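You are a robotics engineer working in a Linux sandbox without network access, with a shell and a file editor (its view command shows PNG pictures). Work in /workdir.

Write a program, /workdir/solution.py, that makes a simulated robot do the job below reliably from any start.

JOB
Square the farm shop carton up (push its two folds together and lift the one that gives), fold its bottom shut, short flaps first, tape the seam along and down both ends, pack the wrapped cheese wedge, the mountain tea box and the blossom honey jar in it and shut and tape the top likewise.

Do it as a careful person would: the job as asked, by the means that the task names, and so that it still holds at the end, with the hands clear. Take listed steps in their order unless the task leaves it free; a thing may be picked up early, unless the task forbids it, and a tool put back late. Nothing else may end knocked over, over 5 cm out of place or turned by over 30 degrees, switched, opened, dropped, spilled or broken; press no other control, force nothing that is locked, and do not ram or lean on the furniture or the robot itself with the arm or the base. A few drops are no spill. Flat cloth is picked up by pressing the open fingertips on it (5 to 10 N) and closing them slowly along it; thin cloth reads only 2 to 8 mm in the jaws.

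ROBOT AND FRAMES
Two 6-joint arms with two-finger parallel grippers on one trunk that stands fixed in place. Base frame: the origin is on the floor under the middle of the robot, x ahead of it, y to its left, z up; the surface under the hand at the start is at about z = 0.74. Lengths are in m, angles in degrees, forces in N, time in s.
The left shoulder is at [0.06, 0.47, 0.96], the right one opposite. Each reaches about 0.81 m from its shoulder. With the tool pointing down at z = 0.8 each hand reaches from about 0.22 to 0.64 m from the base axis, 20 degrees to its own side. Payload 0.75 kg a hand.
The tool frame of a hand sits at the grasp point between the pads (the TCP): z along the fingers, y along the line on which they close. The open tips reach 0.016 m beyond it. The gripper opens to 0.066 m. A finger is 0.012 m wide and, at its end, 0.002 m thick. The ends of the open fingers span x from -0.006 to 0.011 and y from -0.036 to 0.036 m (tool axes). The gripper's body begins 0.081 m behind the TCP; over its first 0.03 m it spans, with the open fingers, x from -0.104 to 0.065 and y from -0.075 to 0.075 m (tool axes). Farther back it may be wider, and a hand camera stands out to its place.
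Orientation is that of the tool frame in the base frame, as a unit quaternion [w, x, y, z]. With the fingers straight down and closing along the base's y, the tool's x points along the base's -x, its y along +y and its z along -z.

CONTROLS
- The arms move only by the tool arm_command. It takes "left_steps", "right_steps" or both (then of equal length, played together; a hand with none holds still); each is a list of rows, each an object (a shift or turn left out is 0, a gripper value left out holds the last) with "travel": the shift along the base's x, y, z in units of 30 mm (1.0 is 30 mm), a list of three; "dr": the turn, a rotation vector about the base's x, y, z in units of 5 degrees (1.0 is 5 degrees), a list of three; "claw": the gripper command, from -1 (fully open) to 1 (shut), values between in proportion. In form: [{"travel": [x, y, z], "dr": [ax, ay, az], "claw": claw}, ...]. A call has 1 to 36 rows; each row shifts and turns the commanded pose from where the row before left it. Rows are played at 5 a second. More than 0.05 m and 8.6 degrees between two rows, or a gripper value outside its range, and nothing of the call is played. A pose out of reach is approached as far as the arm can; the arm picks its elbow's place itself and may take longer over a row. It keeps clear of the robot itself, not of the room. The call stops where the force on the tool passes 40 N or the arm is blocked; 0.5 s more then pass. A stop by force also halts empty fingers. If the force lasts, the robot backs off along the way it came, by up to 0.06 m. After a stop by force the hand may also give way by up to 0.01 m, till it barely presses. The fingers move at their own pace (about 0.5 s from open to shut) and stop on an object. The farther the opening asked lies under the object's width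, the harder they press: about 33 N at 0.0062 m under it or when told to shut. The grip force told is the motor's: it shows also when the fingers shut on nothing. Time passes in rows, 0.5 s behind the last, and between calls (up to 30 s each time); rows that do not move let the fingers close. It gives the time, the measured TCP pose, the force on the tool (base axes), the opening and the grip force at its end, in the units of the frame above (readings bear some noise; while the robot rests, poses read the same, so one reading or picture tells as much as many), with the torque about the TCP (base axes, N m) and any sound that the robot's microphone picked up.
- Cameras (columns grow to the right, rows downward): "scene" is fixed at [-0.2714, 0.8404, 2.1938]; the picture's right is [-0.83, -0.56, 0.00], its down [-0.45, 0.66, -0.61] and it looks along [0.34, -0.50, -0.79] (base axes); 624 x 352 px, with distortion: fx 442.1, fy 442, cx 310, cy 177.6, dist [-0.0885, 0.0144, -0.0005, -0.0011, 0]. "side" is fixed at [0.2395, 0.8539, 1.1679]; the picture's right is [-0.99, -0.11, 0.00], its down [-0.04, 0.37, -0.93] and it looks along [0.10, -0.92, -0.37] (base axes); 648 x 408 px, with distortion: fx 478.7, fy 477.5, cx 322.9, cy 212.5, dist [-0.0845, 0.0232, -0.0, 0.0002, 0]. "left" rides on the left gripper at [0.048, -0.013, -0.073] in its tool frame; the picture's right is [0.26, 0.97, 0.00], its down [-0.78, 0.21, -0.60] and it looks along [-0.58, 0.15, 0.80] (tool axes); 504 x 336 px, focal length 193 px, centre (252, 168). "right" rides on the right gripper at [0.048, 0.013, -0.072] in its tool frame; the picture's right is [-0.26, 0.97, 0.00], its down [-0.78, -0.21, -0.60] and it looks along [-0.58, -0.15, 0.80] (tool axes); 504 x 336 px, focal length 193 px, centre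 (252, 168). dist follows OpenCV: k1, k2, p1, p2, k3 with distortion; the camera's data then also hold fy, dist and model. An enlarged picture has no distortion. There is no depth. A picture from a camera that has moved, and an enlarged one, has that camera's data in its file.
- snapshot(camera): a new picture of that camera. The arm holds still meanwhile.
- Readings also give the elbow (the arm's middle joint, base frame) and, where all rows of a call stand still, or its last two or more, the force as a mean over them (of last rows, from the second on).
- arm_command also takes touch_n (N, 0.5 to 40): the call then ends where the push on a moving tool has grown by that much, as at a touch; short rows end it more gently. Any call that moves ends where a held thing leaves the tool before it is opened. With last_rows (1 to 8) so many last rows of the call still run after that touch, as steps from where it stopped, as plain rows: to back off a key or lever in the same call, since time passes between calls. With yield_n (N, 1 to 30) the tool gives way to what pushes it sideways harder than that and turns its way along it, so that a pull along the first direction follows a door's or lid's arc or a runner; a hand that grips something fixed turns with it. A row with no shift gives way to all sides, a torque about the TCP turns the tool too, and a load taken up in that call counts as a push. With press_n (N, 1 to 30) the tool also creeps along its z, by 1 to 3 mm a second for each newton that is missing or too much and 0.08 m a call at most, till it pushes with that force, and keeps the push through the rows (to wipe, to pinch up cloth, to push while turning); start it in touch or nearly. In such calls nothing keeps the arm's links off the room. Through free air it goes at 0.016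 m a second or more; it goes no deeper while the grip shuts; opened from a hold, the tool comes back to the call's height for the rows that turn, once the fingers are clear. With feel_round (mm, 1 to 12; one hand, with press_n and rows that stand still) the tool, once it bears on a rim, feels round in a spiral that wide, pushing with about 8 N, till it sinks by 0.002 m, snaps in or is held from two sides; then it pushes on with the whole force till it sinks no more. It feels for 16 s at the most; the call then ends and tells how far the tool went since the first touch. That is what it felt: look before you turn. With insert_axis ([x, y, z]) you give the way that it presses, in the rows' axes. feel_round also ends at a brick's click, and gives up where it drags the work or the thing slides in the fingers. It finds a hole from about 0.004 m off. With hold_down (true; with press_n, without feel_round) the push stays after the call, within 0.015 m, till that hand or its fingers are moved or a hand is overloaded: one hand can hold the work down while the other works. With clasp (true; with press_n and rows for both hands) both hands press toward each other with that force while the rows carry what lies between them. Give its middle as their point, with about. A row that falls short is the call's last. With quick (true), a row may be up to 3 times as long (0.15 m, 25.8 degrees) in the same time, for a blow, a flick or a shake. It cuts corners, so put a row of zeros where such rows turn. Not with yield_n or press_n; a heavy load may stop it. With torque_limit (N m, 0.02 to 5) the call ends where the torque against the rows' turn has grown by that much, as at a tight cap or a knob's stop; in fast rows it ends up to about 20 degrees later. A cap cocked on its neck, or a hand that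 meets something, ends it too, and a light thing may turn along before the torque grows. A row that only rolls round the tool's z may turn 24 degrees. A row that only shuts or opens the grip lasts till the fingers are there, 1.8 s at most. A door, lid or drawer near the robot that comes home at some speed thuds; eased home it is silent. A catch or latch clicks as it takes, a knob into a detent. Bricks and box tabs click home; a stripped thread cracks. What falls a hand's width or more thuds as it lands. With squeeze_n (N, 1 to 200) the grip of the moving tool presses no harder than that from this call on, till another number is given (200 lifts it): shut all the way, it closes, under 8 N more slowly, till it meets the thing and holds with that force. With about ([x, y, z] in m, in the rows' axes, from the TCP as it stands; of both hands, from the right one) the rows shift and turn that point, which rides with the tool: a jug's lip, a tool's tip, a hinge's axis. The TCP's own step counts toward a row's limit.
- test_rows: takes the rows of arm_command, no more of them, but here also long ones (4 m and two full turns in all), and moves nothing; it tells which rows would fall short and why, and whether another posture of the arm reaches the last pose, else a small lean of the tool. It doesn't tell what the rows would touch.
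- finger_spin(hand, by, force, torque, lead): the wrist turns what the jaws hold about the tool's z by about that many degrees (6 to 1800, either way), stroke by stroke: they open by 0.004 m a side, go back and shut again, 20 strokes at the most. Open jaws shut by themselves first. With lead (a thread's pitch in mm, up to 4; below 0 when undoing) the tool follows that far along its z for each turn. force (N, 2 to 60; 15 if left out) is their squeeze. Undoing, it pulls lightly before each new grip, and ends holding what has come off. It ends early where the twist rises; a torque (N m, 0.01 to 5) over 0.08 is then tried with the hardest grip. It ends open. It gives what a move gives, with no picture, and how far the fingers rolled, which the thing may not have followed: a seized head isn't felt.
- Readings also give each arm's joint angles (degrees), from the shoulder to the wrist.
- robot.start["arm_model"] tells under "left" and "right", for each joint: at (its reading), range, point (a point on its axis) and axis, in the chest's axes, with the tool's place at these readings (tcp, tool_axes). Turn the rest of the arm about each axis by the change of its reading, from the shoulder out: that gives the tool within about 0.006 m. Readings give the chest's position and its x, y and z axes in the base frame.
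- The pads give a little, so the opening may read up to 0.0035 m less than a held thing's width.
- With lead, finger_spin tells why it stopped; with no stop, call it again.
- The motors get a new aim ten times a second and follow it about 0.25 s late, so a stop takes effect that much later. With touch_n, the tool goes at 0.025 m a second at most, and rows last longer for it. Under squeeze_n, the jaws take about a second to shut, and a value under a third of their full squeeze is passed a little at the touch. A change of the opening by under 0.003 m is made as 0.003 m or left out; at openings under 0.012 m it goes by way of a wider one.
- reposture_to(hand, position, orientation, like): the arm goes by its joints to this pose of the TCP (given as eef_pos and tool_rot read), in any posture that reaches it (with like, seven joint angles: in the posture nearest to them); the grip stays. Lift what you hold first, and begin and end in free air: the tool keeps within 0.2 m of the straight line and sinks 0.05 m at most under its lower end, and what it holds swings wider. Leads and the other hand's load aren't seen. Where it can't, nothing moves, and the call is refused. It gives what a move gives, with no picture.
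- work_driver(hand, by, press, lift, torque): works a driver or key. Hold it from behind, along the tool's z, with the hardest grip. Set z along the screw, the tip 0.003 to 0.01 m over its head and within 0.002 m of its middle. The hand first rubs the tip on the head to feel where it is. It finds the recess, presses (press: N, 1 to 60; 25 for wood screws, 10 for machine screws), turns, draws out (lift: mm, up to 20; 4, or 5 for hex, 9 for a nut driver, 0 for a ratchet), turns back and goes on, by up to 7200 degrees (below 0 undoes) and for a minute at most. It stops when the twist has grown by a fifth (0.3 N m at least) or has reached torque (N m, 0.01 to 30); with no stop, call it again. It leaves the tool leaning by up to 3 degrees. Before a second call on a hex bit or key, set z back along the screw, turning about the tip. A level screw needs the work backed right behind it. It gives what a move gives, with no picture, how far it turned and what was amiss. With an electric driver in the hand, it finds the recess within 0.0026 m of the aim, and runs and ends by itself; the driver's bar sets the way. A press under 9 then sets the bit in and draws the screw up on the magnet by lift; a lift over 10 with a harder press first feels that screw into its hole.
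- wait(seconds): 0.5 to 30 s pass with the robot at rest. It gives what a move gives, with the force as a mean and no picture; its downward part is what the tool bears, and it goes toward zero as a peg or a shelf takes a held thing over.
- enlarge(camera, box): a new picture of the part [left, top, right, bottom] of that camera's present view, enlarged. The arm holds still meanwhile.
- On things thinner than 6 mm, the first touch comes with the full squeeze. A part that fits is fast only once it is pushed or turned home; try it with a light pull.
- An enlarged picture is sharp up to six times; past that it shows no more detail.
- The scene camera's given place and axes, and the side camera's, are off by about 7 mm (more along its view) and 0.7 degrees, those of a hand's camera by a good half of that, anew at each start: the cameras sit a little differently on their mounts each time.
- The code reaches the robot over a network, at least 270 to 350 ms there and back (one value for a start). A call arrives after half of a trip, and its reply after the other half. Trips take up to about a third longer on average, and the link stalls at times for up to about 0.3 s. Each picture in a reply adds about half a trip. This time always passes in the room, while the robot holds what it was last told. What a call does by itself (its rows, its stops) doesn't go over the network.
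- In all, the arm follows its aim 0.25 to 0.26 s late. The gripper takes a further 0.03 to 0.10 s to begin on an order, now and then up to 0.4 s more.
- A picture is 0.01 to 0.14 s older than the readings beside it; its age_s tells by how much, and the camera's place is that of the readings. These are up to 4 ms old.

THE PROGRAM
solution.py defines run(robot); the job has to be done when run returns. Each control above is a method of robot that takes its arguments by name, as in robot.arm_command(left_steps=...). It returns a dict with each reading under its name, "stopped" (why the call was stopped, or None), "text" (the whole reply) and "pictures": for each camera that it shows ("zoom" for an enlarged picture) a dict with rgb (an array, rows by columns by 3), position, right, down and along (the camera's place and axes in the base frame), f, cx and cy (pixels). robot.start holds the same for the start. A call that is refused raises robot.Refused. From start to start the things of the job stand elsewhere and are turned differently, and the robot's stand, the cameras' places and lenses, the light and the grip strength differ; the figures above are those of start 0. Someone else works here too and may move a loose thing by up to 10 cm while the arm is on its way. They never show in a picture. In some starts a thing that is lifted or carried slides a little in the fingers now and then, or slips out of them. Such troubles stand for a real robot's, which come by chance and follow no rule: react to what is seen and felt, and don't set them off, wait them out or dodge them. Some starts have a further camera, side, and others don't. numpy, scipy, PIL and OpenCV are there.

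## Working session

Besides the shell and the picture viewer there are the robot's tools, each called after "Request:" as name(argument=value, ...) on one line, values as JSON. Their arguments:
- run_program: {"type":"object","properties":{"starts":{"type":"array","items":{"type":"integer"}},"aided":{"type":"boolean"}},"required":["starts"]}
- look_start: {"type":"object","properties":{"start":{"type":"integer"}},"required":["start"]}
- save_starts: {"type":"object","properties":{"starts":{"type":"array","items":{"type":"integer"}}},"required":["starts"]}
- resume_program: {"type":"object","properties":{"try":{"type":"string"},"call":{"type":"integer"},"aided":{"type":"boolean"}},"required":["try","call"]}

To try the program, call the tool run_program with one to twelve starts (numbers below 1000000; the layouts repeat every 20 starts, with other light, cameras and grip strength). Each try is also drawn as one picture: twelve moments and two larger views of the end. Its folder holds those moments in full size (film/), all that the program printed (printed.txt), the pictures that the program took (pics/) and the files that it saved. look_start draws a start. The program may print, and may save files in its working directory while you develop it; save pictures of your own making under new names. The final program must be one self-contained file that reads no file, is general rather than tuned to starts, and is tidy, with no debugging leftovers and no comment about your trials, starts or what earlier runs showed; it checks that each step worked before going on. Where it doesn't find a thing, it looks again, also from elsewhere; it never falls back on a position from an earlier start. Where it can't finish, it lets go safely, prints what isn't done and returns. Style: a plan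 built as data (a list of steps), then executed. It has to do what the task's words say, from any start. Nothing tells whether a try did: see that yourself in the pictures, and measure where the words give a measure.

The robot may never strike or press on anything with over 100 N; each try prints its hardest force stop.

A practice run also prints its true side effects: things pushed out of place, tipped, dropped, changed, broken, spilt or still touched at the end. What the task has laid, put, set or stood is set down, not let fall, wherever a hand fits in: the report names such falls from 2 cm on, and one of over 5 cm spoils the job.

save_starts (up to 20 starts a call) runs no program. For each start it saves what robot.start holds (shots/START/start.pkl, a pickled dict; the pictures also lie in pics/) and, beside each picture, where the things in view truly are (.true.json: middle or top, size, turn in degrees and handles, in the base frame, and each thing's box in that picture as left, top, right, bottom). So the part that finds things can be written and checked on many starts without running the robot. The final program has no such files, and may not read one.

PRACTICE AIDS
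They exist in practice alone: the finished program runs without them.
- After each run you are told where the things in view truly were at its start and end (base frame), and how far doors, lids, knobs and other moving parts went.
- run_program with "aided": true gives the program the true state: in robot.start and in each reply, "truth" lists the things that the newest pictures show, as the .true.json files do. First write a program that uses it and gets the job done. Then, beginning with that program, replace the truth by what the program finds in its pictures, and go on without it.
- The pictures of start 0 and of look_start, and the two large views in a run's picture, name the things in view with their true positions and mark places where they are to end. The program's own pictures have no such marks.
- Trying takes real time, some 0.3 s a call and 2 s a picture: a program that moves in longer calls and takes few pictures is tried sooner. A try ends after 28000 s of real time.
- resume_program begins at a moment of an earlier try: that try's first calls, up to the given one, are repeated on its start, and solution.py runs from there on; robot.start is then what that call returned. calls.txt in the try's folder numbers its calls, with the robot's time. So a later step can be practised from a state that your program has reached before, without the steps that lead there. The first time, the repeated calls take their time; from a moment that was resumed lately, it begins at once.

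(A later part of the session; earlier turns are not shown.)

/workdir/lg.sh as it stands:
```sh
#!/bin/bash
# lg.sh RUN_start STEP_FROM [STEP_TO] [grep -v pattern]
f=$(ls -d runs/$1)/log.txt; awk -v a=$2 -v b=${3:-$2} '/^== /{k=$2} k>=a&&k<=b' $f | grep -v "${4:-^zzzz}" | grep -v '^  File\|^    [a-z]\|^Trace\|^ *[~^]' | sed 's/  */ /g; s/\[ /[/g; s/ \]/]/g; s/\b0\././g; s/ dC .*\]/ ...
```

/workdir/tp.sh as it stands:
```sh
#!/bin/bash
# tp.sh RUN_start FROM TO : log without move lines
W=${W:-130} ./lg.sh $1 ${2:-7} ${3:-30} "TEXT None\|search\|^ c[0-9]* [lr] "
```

```bash
cd /workdir; W=170 ./lg.sh 079_start3 13 14; ./tp.sh 079_start3 9 10
```

```text
== 13 check the bottom's tape (call 303)
 c304 l [.33 .13 1.155] e [.2 -.1 -1.1] [.1 -. -.1] F [-4 4 -3] w .0659 q [-48 7 64 -10 92 13]
 c304 r [.331 -.187 1.156] e [1.6 1.9 -.] [-.6 .1 .] F [-6 -4 -8] w .0661 q [41 0 73 9 94 -15]
 TRUE c306 [.344 -.023 .866] hd -13.5 Zz -1.00 th 92 bbf=90 btf=2 fbf=90 lbf=96 rbf=92
 carton [.342 -.021 -12.965 88.381 87.055 83.589 84.144 89.821] support [.72]
 c307 l [.3 .422 1.063] e [.4 2. 2.6] [.1 -.2 .5] F [6 -2 4] w .0659 q [-12 -22 112 0 89 -1]
 c307 r [.299 -.421 1.062] e [-.5 -.7 2.] [-.1 -. -.1] F [6 1 4] w .0661 q [12 -22 111 -1 90 4]
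 c308 l [.328 .061 1.098] e [1.4 -3.1 -1.2] [-.1 -.3 .1] F [-2 3 0] w .0659 q [-50 16 63 -17 84 -47]
 c310 l [.3 .422 1.062] e [-.3 1.8 1.8] [. .3 .] F [8 -2 2] w .0659 q [-11 -22 112 -1 89 0]
 bare [. . 1.] 0
 c311 l [.183 .116 1.048] e [.9 1.4 -2.] [-. . -.1] F [0 0 4] w .0659 q [-75 -15 113 8 53 -17]
 c313 l [.298 .418 1.06] e [-1.9 -1.6 .4] [-.2 .1 -.2] F [3 -3 -2] w .0659 q [-12 -22 112 -1 89 -1]
 bare [-1. -. -.] 0
 c314 r [.506 -.19 1.018] e [-1.2 .1 -1.] [.3 -.3 -.1] F [-12 -3 0] w .0661 q [13 36 64 58 91 105]
 c316 r [.3 -.42 1.061] e [-.4 .4 1.1] [. .2 .2] F [5 1 4] w .0661 q [12 -22 111 -1 90 4]
 bare [1. . .] 0
== 14 turn the carton upright (call 316)
 c317 l [.374 .121 .925] e [-.8 .4 .4] [.4 .3 -.2] F [2 1 4] w .0659 q [-25 25 110 -84 66 -48]
 c317 r [.307 -.163 .925] e [-1.3 -.1 .6] [-.2 -.2 -.] F [1 0 4] w .0661 q [28 7 142 111 55 49]
 c318 l [.366 .081 .863] e [.7 -1. .1] [. .2 -.1] F [-4 4 3] w .0659 q [-30 37 107 -95 66 -36]
 c318 r [.319 -.123 .863] e [2.1 .6 .2] [.1 -.3 -.4] F [-3 -2 3] w .0661 q [34 26 137 128 64 31]
 c319 l [.364 .076 .863] e [-.2 .6 -.1] [.1 .2 -.] F [-6 4 4] w .0659 q [-31 37 107 -96 66 -36]
 c319 r [.319 -.118 .864] e [-. .1 .5] [.1 -.3 -.4] F [-4 -4 4] w .0661 q [35 26 136 129 63 32]
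 c320 l [.372 .075 .863] e [10.7 11.8 .4] [.1 -. 1.2] F [-6 16 7] w .0661 q [-30 38 106 -97 65 -36]
 c320 r [.328 -.112 .863] e [6. -6.7 .2] [. -.1 -.8] F [-7 -16 7] w .0661 q [35 27 134 129 62 33]
 c322 l [.403 .08 .822] e [16.4 14. 6.] [-1. .6 2.6] F [-4 11 9] w .0659 q [-27 49 95 -92 70 143]
 c322 r [.338 -.099 .818] e [3.9 -2.6 2.6] [.1 .5 .2] F [-4 -8 8] w .0661 q [38 37 130 138 65 -153]
 c323 l [.392 .087 .796] e [-.5 .8 -.2] [-.6 . .2] F [4 -2 -1] w .0659 q [-27 52 95 -90 71 147]
 c323 r [.325 -.116 .791] e [-2.9 -.2 -4.6] [-.9 .5 .7] F [2 3 -9] w .0661 q [37 41 133 138 69 -158]
 c324 l [.405 .126 .951] e [.2 1.8 -3.7] [-.3 .4 .1] F [2 -1 -6] w .0659 q [-21 34 96 -83 83 110]
 c324 r [.313 -.153 .953] e [-2.1 1.2 -1.2] [-.1 .2 .7] F [4 3 -5] w .0661 q [30 8 143 124 63 -118]
 c325 l [.332 .129 1.156] e [2. -1.1 -.] [.1 -.4 .2] F [2 -1 -5] w .0659 q [-48 8 63 -9 92 12]
 c325 r [.332 -.188 1.154] e [2.7 .6 -2.1] [-.4 .2 .1] F [-6 -6 -7] w .0661 q [40 -1 74 10 93 -16]
 TRUE c327 [.332 -.008 .853] hd 72.8 Zz -.00 th 92 bbf=90 fbf=90 lbf=95 rbf=91
 FAILED c327 the carton does not look as it should ['turn_upright:1271', 'measure_carton:907', 'g:1855']
== 9 tape the bottom's far end (call 210)
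 HELD c214 tape gun [1. -3. -2. 9.] sup .74 err mm [-2. 11. -6.]
c217 125 0 -50 f7.5 e [-4 0 -2] M -1.0 w23 at [125 3 -46] psi 79 ax [2 2] R
c219 125 0 -32 f8.2 e [-3 0 -4] M -1.0 w23 at [126 7 -29] psi 79 ax [1 1] R
c221 125 0 -14 f8.2 e [-2 0 -5] M -.9 w23 at [125 6 -12] psi 80 ax [1 1] R
c225 102 0 12 f11.0 e [8 -4 -22] M -.5 w22 at [125 -7 -1] psi 71 ax [4 -8] R
c229 95 0 12 f11.0 e [2 1 -6] M -.3 w22 at [107 3 13] psi 72 ax [4 -10] 
c231 95 0 12 f10.0 e [2 1 -7] M .0 w22 at [107 4 13] psi 73 ax [5 -10] 
c233 76 0 12 f10.0 e [5 -2 -7] M -.1 w22 at [94 1 13] psi 72 ax [5 -10] 
c235 57 0 12 f10.0 e [5 -3 -7] M -.1 w22 at [77 0 13] psi 71 ax [3 -10] R
c237 39 0 12 f10.0 e [5 -3 -7] M -.1 w22 at [57 -3 13] psi 72 ax [3 -10] R
c239 20 0 12 f10.0 e [6 -3 -7] M -.1 w22 at [39 -2 13] psi 71 ax [5 -10] R
== 10 tape the bottom's seam and near end (call 240)
c244 35 0 12 f10.0 e [1 0 -4] M -.7 w22 at [42 4 13] psi 47 ax [3 -10] R
c246 18 0 12 f10.0 e [4 0 -4] M -.4 w22 at [28 1 13] psi 46 ax [3 -9] R
c248 1 0 12 f10.0 e [2 0 -6] M -.6 w22 at [13 -1 13] psi 43 ax [3 -9] R
c250 -16 0 12 f10.0 e [4 -1 -9] M -.4 w22 at [0 -3 13] psi 41 ax [3 -8] R
c252 -34 0 12 f10.0 e [3 -1 -8] M -.4 w22 at [-17 -4 13] psi 40 ax [3 -8] R
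c254 -51 0 12 f10.0 e [4 0 -8] M -.5 w22 at [-34 -3 12] psi 39 ax [3 -8] R
c256 -68 0 12 f10.0 e [3 -1 -8] M -.5 w22 at [-53 -6 12] psi 38 ax [3 -7] R
c258 -85 0 12 f10.0 e [3 -2 -8] M -.4 w22 at [-71 -6 12] psi 37 ax [3 -8] R
c263 -94 0 12 f9.0 e [2 -1 -9] M -.1 w22 at [-79 -6 12] psi 35 ax [3 -7] 
c265 -101 0 12 f9.0 e [2 -1 -9] M -.2 w22 at [-87 -2 12] psi 35 ax [3 -8] 
c267 -108 0 12 f9.0 e [3 -1 -9] M -.2 w22 at [-92 -4 12] psi 34 ax [3 -7] R
c269 -115 0 12 f9.0 e [2 -1 -8] M -.4 w22 at [-101 -4 12] psi 35 ax [2 -8] 
c271 -122 0 12 f9.0 e [-3 -3 -14] M .2 w22 at [-136 -9 -15] psi 44 ax [-3 -10] 
c274 -125 0 -22 f7.0 e [3 -3 0] M .8 w23 at [-126 -9 -18] psi 15 ax [9 -6] R
c276 -125 0 -22 f7.0 e [3 -3 0] M .8 w23 at [-126 -10 -19] psi 16 ax [8 -6] 
c278 -125 0 -39 f7.0 e [4 -3 1] M .9 w23 at [-126 -13 -33] psi 15 ax [6 -8] R
c280 -125 0 -56 f7.0 e [3 -4 -2] M .8 w23 at [-127 -15 -53] psi 15 ax [5 -8] 
c282 -125 0 -56 f2.1 e [6 -2 -5] M .3 w23 at [-126 -12 -60] psi 16 ax [5 -7] 
c284 -125 0 -48 f3.0 e [7 0 -5] M .2 w23 at [-126 -11 -49] psi 46 ax [3 -1] 
c286 -125 0 -48 f4.0 e [4 -1 -6] M .3 w22 at [-127 -10 -48] psi 51 ax [3 0] : snap
```

View /workdir/runs/079_start3/film.png

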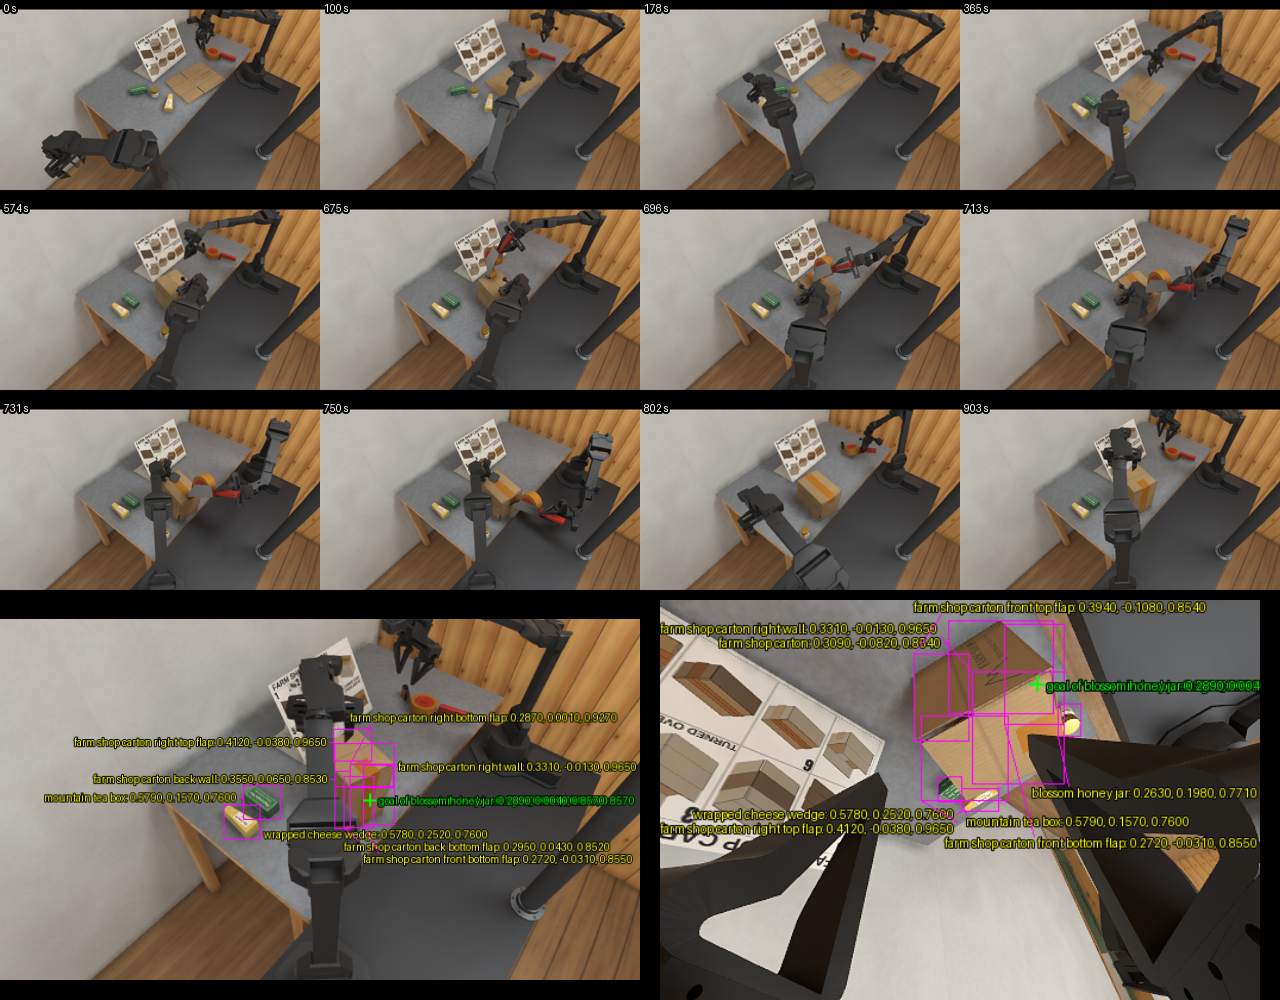

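```bash
cd /workdir; ./tp.sh 079_start10 9 10 | cut -c1-100; ./tp.sh 079_start10 22 23 | cut -c1-100; grep '^==' runs/079_start10/log.txt | cut -c1-60 | tr '\n' ' '
```

```text
== 9 tape the bottom's far end (call 192)
 HELD c196 tape gun [-3. 4. -1. 3.] sup .59 err mm [5. 10. .]
c199 125 0 -50 f7.5 e [4 -1 -4] M -1.2 w20 at [126 -7 -52] psi 80 ax [6 4] R
c201 125 0 -32 f8.2 e [2 0 -7] M -1.2 w20 at [126 -6 -37] psi 80 ax [6 4] R
c203 125 0 -14 f8.2 e [3 1 -4] M -1.0 w20 at [124 -5 -17] psi 81 ax [6 4] R
c207 102 0 12 f11.0 e [11 -3 -23] M -.5 w19 at [128 -16 -8] psi 71 ax [8 -5] 
c211 95 0 12 f11.0 e [11 -3 -25] M -.6 w19 at [126 -15 -8] psi 69 ax [8 -5] R
c215 88 0 12 f11.0 e [1 2 -1] M -.5 w19 at [99 2 13] psi 72 ax [8 -9] 
c217 88 0 12 f10.0 e [2 2 -2] M -.1 w19 at [98 2 13] psi 73 ax [8 -9] 
c219 71 0 12 f10.0 e [5 -2 -3] M -.1 w19 at [94 -4 12] psi 70 ax [8 -8] R
c221 54 0 12 f10.0 e [7 -3 -5] M -.3 w19 at [85 -7 12] psi 68 ax [8 -7] 
c223 37 0 12 f10.0 e [7 -2 -5] M -.2 w19 at [70 -7 12] psi 68 ax [9 -7] R
c225 20 0 12 f10.0 e [5 -1 -5] M -.4 w19 at [53 -8 12] psi 67 ax [10 -6] R
== 10 tape the bottom's seam and near end (call 226)
c230 35 0 12 f10.0 e [2 1 -4] M -.8 w19 at [51 -6 12] psi 45 ax [5 -5] 
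c232 18 0 12 f10.0 e [5 1 -4] M -.5 w19 at [36 -6 11] psi 44 ax [6 -4] R
c234 1 0 12 f10.0 e [4 1 -6] M -.7 w19 at [22 -10 12] psi 42 ax [6 -2] R
c236 -16 0 12 f10.0 e [6 1 -6] M -.6 w19 at [5 -11 11] psi 41 ax [6 -2] 
c238 -34 0 12 f10.0 e [6 1 -7] M -.6 w19 at [-12 -12 10] psi 40 ax [5 -2] R
c240 -51 0 12 f10.0 e [5 0 -8] M -.7 w19 at [-30 -14 11] psi 38 ax [5 -2] R
c242 -68 0 12 f10.0 e [5 0 -6] M -.6 w19 at [-49 -13 10] psi 38 ax [5 -2] R
c244 -85 0 12 f10.0 e [5 1 -8] M -.7 w19 at [-66 -15 10] psi 36 ax [5 -1] 
c249 -94 0 12 f9.0 e [5 0 -7] M -.4 w19 at [-75 -11 11] psi 35 ax [4 -2] R
c251 -101 0 12 f9.0 e [4 0 -6] M -.6 w19 at [-83 -11 11] psi 35 ax [4 -2] 
c253 -108 0 12 f9.0 e [6 1 -6] M -.6 w19 at [-89 -11 11] psi 35 ax [4 -2] R
c255 -115 0 12 f9.0 e [5 1 -7] M -.6 w19 at [-97 -10 10] psi 35 ax [4 -2] 
c257 -122 0 12 f9.0 e [5 1 -7] M -.6 w19 at [-104 -10 10] psi 35 ax [4 -2] 
c259 -129 0 12 f9.0 e [-2 -1 -17] M .3 w18 at [-153 -24 -29] psi 47 ax [-8 -7] 
c262 -125 0 -22 f7.0 e [6 -1 0] M .9 w18 at [-124 -35 -18] psi 14 ax [2 -6] 
c264 -125 0 -22 f7.0 e [6 -1 1] M .8 w18 at [-125 -35 -18] psi 14 ax [2 -6] 
c266 -125 0 -39 f7.0 e [4 -1 1] M .7 w18 at [-124 -37 -28] psi 12 ax [2 -5] 
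c268 -125 0 -56 f7.0 e [4 -1 0] M .8 w18 at [-124 -37 -46] psi 12 ax [2 -4] 
c272 -125 -11 -22 f8.0 e [6 0 -1] M .9 w18 at [-124 -47 -17] psi 13 ax [1 -6] 
c274 -125 -11 -39 f8.0 e [5 -1 2] M .9 w18 at [-124 -48 -27] psi 12 ax [2 -5] 
c276 -125 -11 -56 f8.0 e [4 -2 2] M .8 w18 at [-124 -49 -45] psi 12 ax [2 -5] 
c280 -125 11 -22 f8.0 e [6 -2 1] M 1.0 w18 at [-125 -26 -18] psi 14 ax [1 -6] 
c282 -125 11 -39 f8.0 e [4 -1 2] M .8 w18 at [-124 -25 -26] psi 11 ax [2 -5] 
c284 -125 11 -56 f8.0 e [4 -2 2] M .9 w18 at [-124 -27 -44] psi 12 ax [2 -5] 
c288 -125 0 -22 f9.1 e [7 -1 -1] M 1.0 w18 at [-124 -35 -17] psi 13 ax [0 -6] 
c290 -125 0 -39 f9.1 e [5 -2 2] M .9 w18 at [-124 -38 -24] psi 11 ax [0 -5] 
c292 -125 0 -56 f9.1 e [4 -3 2] M .8 w18 at [-124 -38 -41] psi 11 ax [0 -5] 
c296 -125 -23 -22 f8.0 e [9 0 0] M .9 w18 at [-123 -56 -17] psi 13 ax [0 -6] 
c298 -125 -23 -39 f8.0 e [7 -1 2] M .7 w18 at [-123 -58 -26] psi 11 ax [0 -5] 
c300 -125 -23 -56 f8.0 e [7 -1 1] M .7 w18 at [-123 -59 -43] psi 11 ax [0 -5] 
c304 -125 23 -22 f8.0 e [6 -2 0] M 1.0 w18 at [-125 -13 -18] psi 14 ax [0 -6] R
c306 -125 23 -39 f8.0 e [4 -2 2] M .8 w18 at [-125 -14 -27] psi 12 ax [0 -5] R
c308 -125 23 -56 f8.0 e [4 -3 1] M .8 w18 at [-125 -13 -45] psi 12 ax [1 -5] R
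c310 -125 23 -56 f2.1 e [7 -1 -7] M .5 w18 at [-126 -5 -61] psi 15 ax [2 -4] 
c312 -125 23 -48 f3.0 e [6 2 -7] M .3 w18 at [-127 -5 -52] psi 44 ax [1 3] 
c314 -125 23 -48 f4.0 e [4 1 -6] M .9 w18 at [-126 -7 -49] psi 49 ax [1 5] : snap
== 22 tape the top's far end (call 458)
 HELD c462 tape gun [-3. 4. -2. 3.] sup .56 err mm [5. 10. .]
c465 125 0 -50 f7.5 e [4 -2 -2] M -1.4 w20 at [126 -12 -52] psi 80 ax [3 3] R
c467 125 0 -32 f8.2 e [4 -2 -8] M -1.2 w20 at [127 -15 -39] psi 79 ax [4 4] 
c469 125 0 -14 f8.2 e [5 -2 -15] M -1.2 w20 at [124 -18 -26] psi 80 ax [6 5] 
c472 137 -11 -50 f0.0 e [4 0 -11] M .3 w19 at [155 -21 -60] psi 75 ax [-1 3] : snap
c474 125 -11 -50 f8.6 e [3 -1 -2] M -1.5 w20 at [126 -25 -51] psi 79 ax [4 4] 
c476 125 -11 -32 f9.4 e [1 0 -9] M -1.4 w21 at [126 -28 -40] psi 79 ax [7 5] 
c478 125 -11 -14 f9.4 e [2 0 -13] M -1.3 w21 at [128 -31 -26] psi 79 ax [10 6] 
c482 125 11 -50 f8.6 e [4 -3 -2] M -1.4 w20 at [125 -5 -53] psi 80 ax [4 4] R, snap, rip
c484 125 11 -32 f9.4 e [3 -1 -2] M -1.3 w21 at [128 -7 -35] psi 79 ax [7 5] R
c486 125 11 -14 f9.4 e [4 -1 -7] M -1.3 w21 at [126 -7 -22] psi 80 ax [5 5] 
c490 102 11 12 f11.0 e [10 -3 -24] M -.5 w19 at [124 -13 -14] psi 71 ax [7 -5] 
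c494 95 11 12 f11.0 e [3 3 0] M -.5 w18 at [108 7 11] psi 72 ax [6 -9] R
c496 95 11 12 f10.0 e [4 3 0] M -.6 w18 at [108 6 11] psi 72 ax [6 -9] 
c498 76 11 12 f10.0 e [10 -3 -5] M -.5 w19 at [110 -6 8] psi 68 ax [6 -7] 
c500 57 11 12 f10.0 e [18 -7 -7] M -.9 w19 at [110 -11 8] psi 65 ax [6 -6] 
c504 95 0 12 f11.5 e [7 0 -1] M -.6 w18 at [110 -12 8] psi 72 ax [5 -8] 
c506 76 0 12 f11.5 e [22 -10 -25] M -.6 w19 at [126 -42 -12] psi 67 ax [7 -2] 
c508 57 0 12 f11.5 e [28 -12 -28] M -.9 w20 at [123 -44 -13] psi 64 ax [6 -1] 
c512 95 22 12 f11.5 e [15 -7 -24] M -.2 w18 at [127 -8 -16] psi 70 ax [6 -4] 
c514 76 22 12 f11.5 e [24 -9 -30] M -.6 w18 at [127 -16 -21] psi 68 ax [5 -3] R
c516 57 22 12 f11.5 e [31 -13 -32] M -.9 w20 at [126 -20 -17] psi 64 ax [6 -2] 
c518 39 22 12 f11.5 e [34 -13 -31] M -1.1 w22 at [128 -24 -12] psi 60 ax [8 0] 
c520 39 22 24 f0.0 e [0 2 -6] M .2 w18 at [54 1 12] psi 71 ax [3 -5] R
c523 76 11 12 f13.0 e [-1 5 5] M -.4 w18 at [96 -7 11] psi 70 ax [7 -5] R
c525 57 11 12 f13.0 e [5 -1 1] M -.7 w18 at [95 -13 12] psi 67 ax [9 -4] 
c527 39 11 12 f13.0 e [8 -1 0] M -.7 w18 at [85 -14 11] psi 65 ax [8 -3] 
c529 39 11 24 f0.0 e [3 0 -7] M .3 w18 at [61 -4 12] psi 70 ax [6 -7] R
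c532 76 -12 12 f11.5 e [3 4 5] M -.5 w18 at [100 -25 12] psi 69 ax [7 -6] 
c534 57 -12 12 f11.5 e [6 -1 2] M -.6 w18 at [97 -36 12] psi 66 ax [8 -4] 
c536 39 -12 12 f11.5 e [9 -2 1] M -.7 w18 at [85 -39 12] psi 65 ax [10 -3] 
c540 76 34 12 f11.5 e [2 4 6] M -.5 w17 at [92 22 12] psi 71 ax [5 -7] 
c542 57 34 12 f11.5 e [5 2 2] M -.4 w18 at [93 15 12] psi 67 ax [6 -5] R
c544 39 34 12 f11.5 e [7 0 0] M -.6 w18 at [83 7 11] psi 65 ax [9 -3] R
c546 20 34 12 f11.5 e [9 -3 -1] M -.6 w18 at [67 5 11] psi 65 ax [9 -3] R
== 23 tape the top's seam and near end (call 547)
c551 35 34 12 f10.0 e [3 3 -1] M -1.2 w18 at [61 10 11] psi 44 ax [4 -1] 
c553 18 34 12 f10.0 e [6 0 -3] M -.8 w18 at [48 7 11] psi 42 ax [4 -1] R
c555 1 34 12 f10.0 e [9 0 -8] M -.9 w18 at [38 4 10] psi 39 ax [3 0] 
c557 -16 34 12 f10.0 e [9 -1 -8] M -1.1 w19 at [19 0 9] psi 39 ax [3 1] R
c559 -34 34 12 f10.0 e [9 2 -7] M -.7 w19 at [1 4 10] psi 37 ax [3 0] R
c561 -51 34 12 f10.0 e [8 1 -7] M -.8 w19 at [-18 5 10] psi 37 ax [2 0] R
c563 -68 34 12 f10.0 e [8 1 -7] M -.7 w19 at [-36 5 10] psi 35 ax [2 0] R
c565 -85 34 12 f10.0 e [9 1 -6] M -.9 w19 at [-52 3 10] psi 34 ax [2 0] R
c570 -94 34 12 f9.0 e [9 1 -8] M -.6 w19 at [-60 3 10] psi 33 ax [1 0] R
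c572 -101 34 12 f9.0 e [10 1 -8] M -.7 w19 at [-67 1 11] psi 33 ax [1 0] 
c574 -108 34 12 f9.0 e [8 1 -7] M -.7 w19 at [-77 4 11] psi 33 ax [1 0] R
c576 -115 34 12 f9.0 e [9 1 -7] M -.6 w19 at [-84 4 11] psi 33 ax [1 0] 
c578 -122 34 12 f9.0 e [7 1 -7] M -.7 w19 at [-92 3 9] psi 33 ax [1 0] 
c580 -129 34 12 f9.0 e [7 2 -7] M -.6 w19 at [-99 4 9] psi 33 ax [1 0] R
c582 -136 34 12 f9.0 e [7 1 -7] M -.6 w19 at [-106 3 9] psi 33 ax [1 0] 
c584 -143 34 12 f9.0 e [2 -1 -14] M .3 w17 at [-164 -13 -35] psi 48 ax [-15 -7] 
c587 -125 34 -22 f7.0 e [8 2 0] M 1.1 w17 at [-128 -17 -22] psi 22 ax [0 -3] 
c589 -125 34 -22 f7.0 e [8 2 -1] M 1.1 w17 at [-128 -17 -22] psi 22 ax [0 -3] 
c591 -125 34 -39 f7.0 e [3 -1 -5] M .7 w18 at [-127 -20 -37] psi 27 ax [1 1] 
c593 -125 34 -56 f7.0 e [5 -1 -7] M .7 w18 at [-127 -18 -57] psi 33 ax [0 1] 
c597 -125 23 -22 f8.0 e [9 1 0] M 1.1 w17 at [-128 -26 -22] psi 22 ax [-1 -4] 
c599 -125 23 -39 f8.0 e [3 -1 -5] M .7 w18 at [-127 -26 -36] psi 27 ax [0 -1] 
c601 -125 23 -56 f8.0 e [7 -1 -5] M .7 w18 at [-127 -27 -56] psi 33 ax [-1 1] 
c605 -125 45 -22 f8.0 e [9 2 0] M 1.1 w17 at [-126 2 -20] psi 22 ax [0 -4] R
c607 -125 45 -39 f8.0 e [4 -1 -5] M .7 w17 at [-126 -2 -37] psi 27 ax [0 -1] R
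c609 -125 45 -56 f8.0 e [5 -1 -8] M .8 w18 at [-126 -3 -58] psi 33 ax [0 1] R, snap, rip
c613 -125 34 -39 f9.1 e [9 2 0] M 1.2 w18 at [-126 -7 -39] psi 29 ax [-1 -3] : snap, rip
c615 -125 34 -56 f9.1 e [7 1 -5] M .8 w19 at [-126 -7 -59] psi 34 ax [0 -1] R, snap, rip
c619 -125 11 -39 f8.0 e [8 2 -1] M 1.2 w18 at [-128 -24 -41] psi 29 ax [1 -3] 
c621 -125 11 -56 f8.0 e [5 -1 -5] M .9 w18 at [-129 -27 -59] psi 34 ax [2 -1] 
c623 -125 11 -56 f2.1 e [10 2 -7] M .3 w17 at [-130 -20 -67] psi 37 ax [4 0] 
c625 -125 11 -48 f3.0 e [10 1 -6] M .3 w17 at [-128 -21 -57] psi 43 ax [3 1] 
c627 -125 11 -48 f4.0 e [7 1 -6] M .4 w17 at [-132 -22 -58] psi 49 ax [4 3] : snap
== 0 find the flat carton and calibrate the arms (call 0) == 1 set the goods aside (call 46) == 2 slide the flat carton between the arms (call 94) == 3 square the carton up (call 101) == 4 stand it bottom up (call 115) == 5 fold the bottom's short flaps (call 126) == 6 turn the seam toward the robot (call 134) == 7 fold the bottom's long flaps (call 144) == 8 take the tape gun (call 151) == 9 tape the bottom's far end (call 192) == 10 tape the bottom's seam and near end (call 226) == 11 put the tape gun back (call 318) == 12 check the tape gun's place (call 327) == 13 check the bottom's tape (call 331) == 14 turn the carton upright (call 344) == 15 spread the top's long flaps (call 355) == 16 pack the cheese wedge (call 364) == 17 pack the tea box (call 383) == 18 pack the honey jar (call 402) == 19 fold the top's short flaps (call 421) == 20 fold the top's long flaps (call 429) == 21 take the tape gun (call 443) == 22 tape the top's far end (call 458) == 23 tape the top's seam and near end (call 547) == 24 put the tape gun back (call 631) == 25 check the tape gun's place (call 640) == 26 check the top's tape (call 669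) 
```

```bash
cd /workdir; ./tp.sh 079_start0 9 10 | cut -c1-100; ./tp.sh 079_start0 22 23 | cut -c1-100| head -24;  ./tp.sh 079_start14 9 10 | cut -c1-100
```

```text
== 9 tape the bottom's far end (call 167)
 HELD c171 tape gun [4. 2. -. 15.] sup .75 err mm [2. 10. -3.]
c174 125 0 -50 f7.5 e [1 0 -3] M -1.2 w22 at [126 -3 -47] psi 78 ax [0 3] R
c176 125 0 -32 f8.2 e [1 0 -4] M -1.2 w22 at [124 -5 -30] psi 79 ax [2 4] R
c178 125 0 -14 f8.2 e [1 0 -5] M -1.2 w22 at [124 -5 -12] psi 79 ax [4 4] R
c182 102 0 12 f11.0 e [13 -5 -25] M -.7 w22 at [126 -22 -7] psi 71 ax [4 -5] R
c186 95 0 12 f11.0 e [0 2 -6] M -.4 w22 at [99 -4 13] psi 73 ax [3 -8] 
c188 95 0 12 f10.0 e [1 2 -5] M .1 w22 at [99 -5 12] psi 73 ax [4 -8] 
c190 76 0 12 f10.0 e [5 -1 -7] M -.1 w22 at [90 -8 12] psi 71 ax [3 -8] R
c192 57 0 12 f10.0 e [7 -1 -6] M -.1 w22 at [76 -8 12] psi 71 ax [3 -8] R
c194 39 0 12 f10.0 e [6 -2 -7] M -.1 w22 at [55 -11 12] psi 71 ax [3 -8] R
c196 20 0 12 f10.0 e [6 -1 -7] M -.2 w22 at [37 -9 12] psi 71 ax [4 -8] R
== 10 tape the bottom's seam and near end (call 197)
c201 35 0 12 f10.0 e [2 1 -4] M -.8 w22 at [38 -4 12] psi 47 ax [3 -8] R
c203 18 0 12 f10.0 e [4 2 -7] M -.7 w22 at [29 -7 11] psi 44 ax [4 -7] 
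c205 1 0 12 f10.0 e [4 1 -7] M -.8 w22 at [12 -9 12] psi 42 ax [2 -7] R
c207 -16 0 12 f10.0 e [4 1 -10] M -.6 w22 at [-4 -8 12] psi 40 ax [3 -7] R
c209 -34 0 12 f10.0 e [4 1 -8] M -.6 w22 at [-20 -11 13] psi 39 ax [2 -7] R
c211 -51 0 12 f10.0 e [2 1 -9] M -.6 w22 at [-41 -13 12] psi 38 ax [3 -6] R
c213 -68 0 12 f10.0 e [3 0 -8] M -.6 w22 at [-58 -14 12] psi 37 ax [2 -7] R
c215 -85 0 12 f10.0 e [4 0 -8] M -.6 w22 at [-73 -11 12] psi 35 ax [2 -7] R
c220 -94 0 12 f9.0 e [4 1 -9] M -.3 w22 at [-84 -8 11] psi 35 ax [2 -7] 
c222 -101 0 12 f9.0 e [4 0 -8] M -.4 w22 at [-90 -11 12] psi 34 ax [1 -7] R
c224 -108 0 12 f9.0 e [2 0 -8] M -.4 w22 at [-99 -9 12] psi 33 ax [2 -7] 
c226 -115 0 12 f9.0 e [-5 -2 -16] M .2 w22 at [-139 -7 -21] psi 44 ax [-1 -10] 
c229 -125 0 -22 f7.0 e [2 -3 -1] M .8 w22 at [-127 -7 -17] psi 14 ax [10 -2] R
c231 -125 0 -22 f7.0 e [3 -3 -1] M .8 w22 at [-127 -4 -17] psi 14 ax [11 -2] 
c233 -125 0 -39 f7.0 e [3 -3 -1] M .7 w22 at [-126 -4 -29] psi 12 ax [7 -2] R
c235 -125 0 -56 f7.0 e [3 -3 -2] M .8 w22 at [-127 -3 -49] psi 13 ax [8 -1] R
c237 -125 0 -56 f2.1 e [6 0 -7] M .3 w22 at [-128 4 -62] psi 15 ax [9 -1] 
c239 -125 0 -48 f3.0 e [5 0 -8] M .3 w22 at [-128 0 -52] psi 45 ax [8 2] 
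c241 -125 0 -48 f4.0 e [2 0 -7] M .5 w22 at [-130 -1 -51] psi 51 ax [9 3] : snap
== 22 tape the top's far end (call 389)
 HELD c393 tape gun [1. 2. -1. 3.] sup .60 err mm [-4. 2. -2.]
c396 125 0 -50 f7.5 e [5 -3 -5] M -1.2 w22 at [125 -15 -54] psi 79 ax [4 4] R
c398 125 0 -32 f8.2 e [5 -3 -10] M -1.4 w22 at [125 -15 -41] psi 79 ax [4 4] 
c400 125 0 -14 f8.2 e [6 -3 -14] M -1.2 w22 at [124 -15 -28] psi 80 ax [2 4] 
c403 137 -11 -50 f0.0 e [1 0 -13] M .3 w22 at [158 -22 -60] psi 72 ax [3 4] : snap
c405 125 -11 -50 f8.6 e [6 -3 -3] M -1.4 w22 at [124 -27 -52] psi 80 ax [4 4] 
c407 125 -11 -32 f9.4 e [5 -3 -6] M -1.5 w22 at [124 -26 -37] psi 80 ax [4 4] 
c409 125 -11 -14 f9.4 e [7 -3 -13] M -1.4 w22 at [124 -30 -25] psi 80 ax [5 5] 
c413 125 11 -50 f8.6 e [5 -3 -5] M -1.5 w22 at [125 -4 -54] psi 80 ax [2 4] R, snap, rip
c415 125 11 -32 f9.4 e [5 -3 -5] M -1.4 w22 at [126 -4 -37] psi 79 ax [5 4] : snap, rip
c417 137 11 -32 f0.0 e [-1 3 -14] M .5 w22 at [159 7 -44] psi 71 ax [0 3] : snap
c420 125 0 -50 f9.8 e [6 -5 -4] M -1.7 w22 at [126 -16 -55] psi 80 ax [3 4] R
c422 125 0 -32 f10.7 e [3 -3 -8] M -1.7 w23 at [125 -15 -41] psi 79 ax [3 4] 
c424 125 0 -14 f10.7 e [4 -3 -8] M -1.5 w23 at [126 -14 -23] psi 79 ax [3 4] 
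c427 137 -23 -50 f0.0 e [3 0 -12] M .3 w22 at [159 -31 -62] psi 73 ax [-1 3] : snap
c429 125 -23 -50 f8.6 e [5 -2 -4] M -1.4 w22 at [125 -38 -55] psi 80 ax [5 4] 
c431 125 -23 -32 f9.4 e [4 -2 -11] M -1.4 w22 at [124 -38 -44] psi 80 ax [3 4] 
c433 125 -23 -14 f9.4 e [6 -3 -13] M -1.4 w22 at [126 -41 -28] psi 80 ax [3 5] 
c437 125 23 -50 f8.6 e [6 -4 -5] M -1.4 w22 at [127 8 -57] psi 79 ax [3 4] R
c439 125 23 -32 f9.4 e [5 -3 -7] M -1.6 w22 at [126 8 -41] psi 80 ax [3 4] : snap, rip
c441 137 23 -32 f0.0 e [-1 2 -15] M .3 w22 at [159 18 -47] psi 72 ax [-1 3] R, snap
c444 125 -6 -50 f10.9 e [3 -4 -5] M -1.8 w23 at [125 -21 -58] psi 79 ax [2 4] 
c446 125 -6 -32 f11.9 e [3 -3 -8] M -1.7 w24 at [125 -27 -42] psi 80 ax [6 6] 
== 9 tape the bottom's far end (call 172)
 HELD c176 tape gun [-4. 2. -2. 3.] sup .57 err mm [-6. -5. .]
c179 125 0 -50 f7.5 e [4 -3 -3] M -1.2 w21 at [124 7 -57] psi 80 ax [3 0] 
c183 125 -11 -50 f8.6 e [5 -3 -2] M -1.4 w21 at [124 -3 -56] psi 81 ax [4 0] 
c187 125 11 -50 f8.6 e [5 -3 -3] M -1.4 w21 at [125 22 -57] psi 81 ax [3 -1] 
c191 125 0 -50 f9.8 e [6 -3 -3] M -1.5 w21 at [125 8 -58] psi 81 ax [4 0] 
c195 125 -23 -50 f8.6 e [5 -3 -3] M -1.3 w21 at [125 -14 -59] psi 81 ax [2 0] 
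c199 125 23 -50 f8.6 e [4 -2 -3] M -1.2 w21 at [124 32 -60] psi 81 ax [4 0] 
c203 125 -6 -50 f10.9 e [4 -4 -3] M -1.6 w22 at [125 2 -60] psi 81 ax [3 0] 
c207 125 6 -50 f10.9 e [4 -3 -1] M -1.5 w22 at [123 15 -61] psi 82 ax [4 0] 
 FAILED c209 the tape would not stick ['tape_far_end:1640', 'lay:1583']
```

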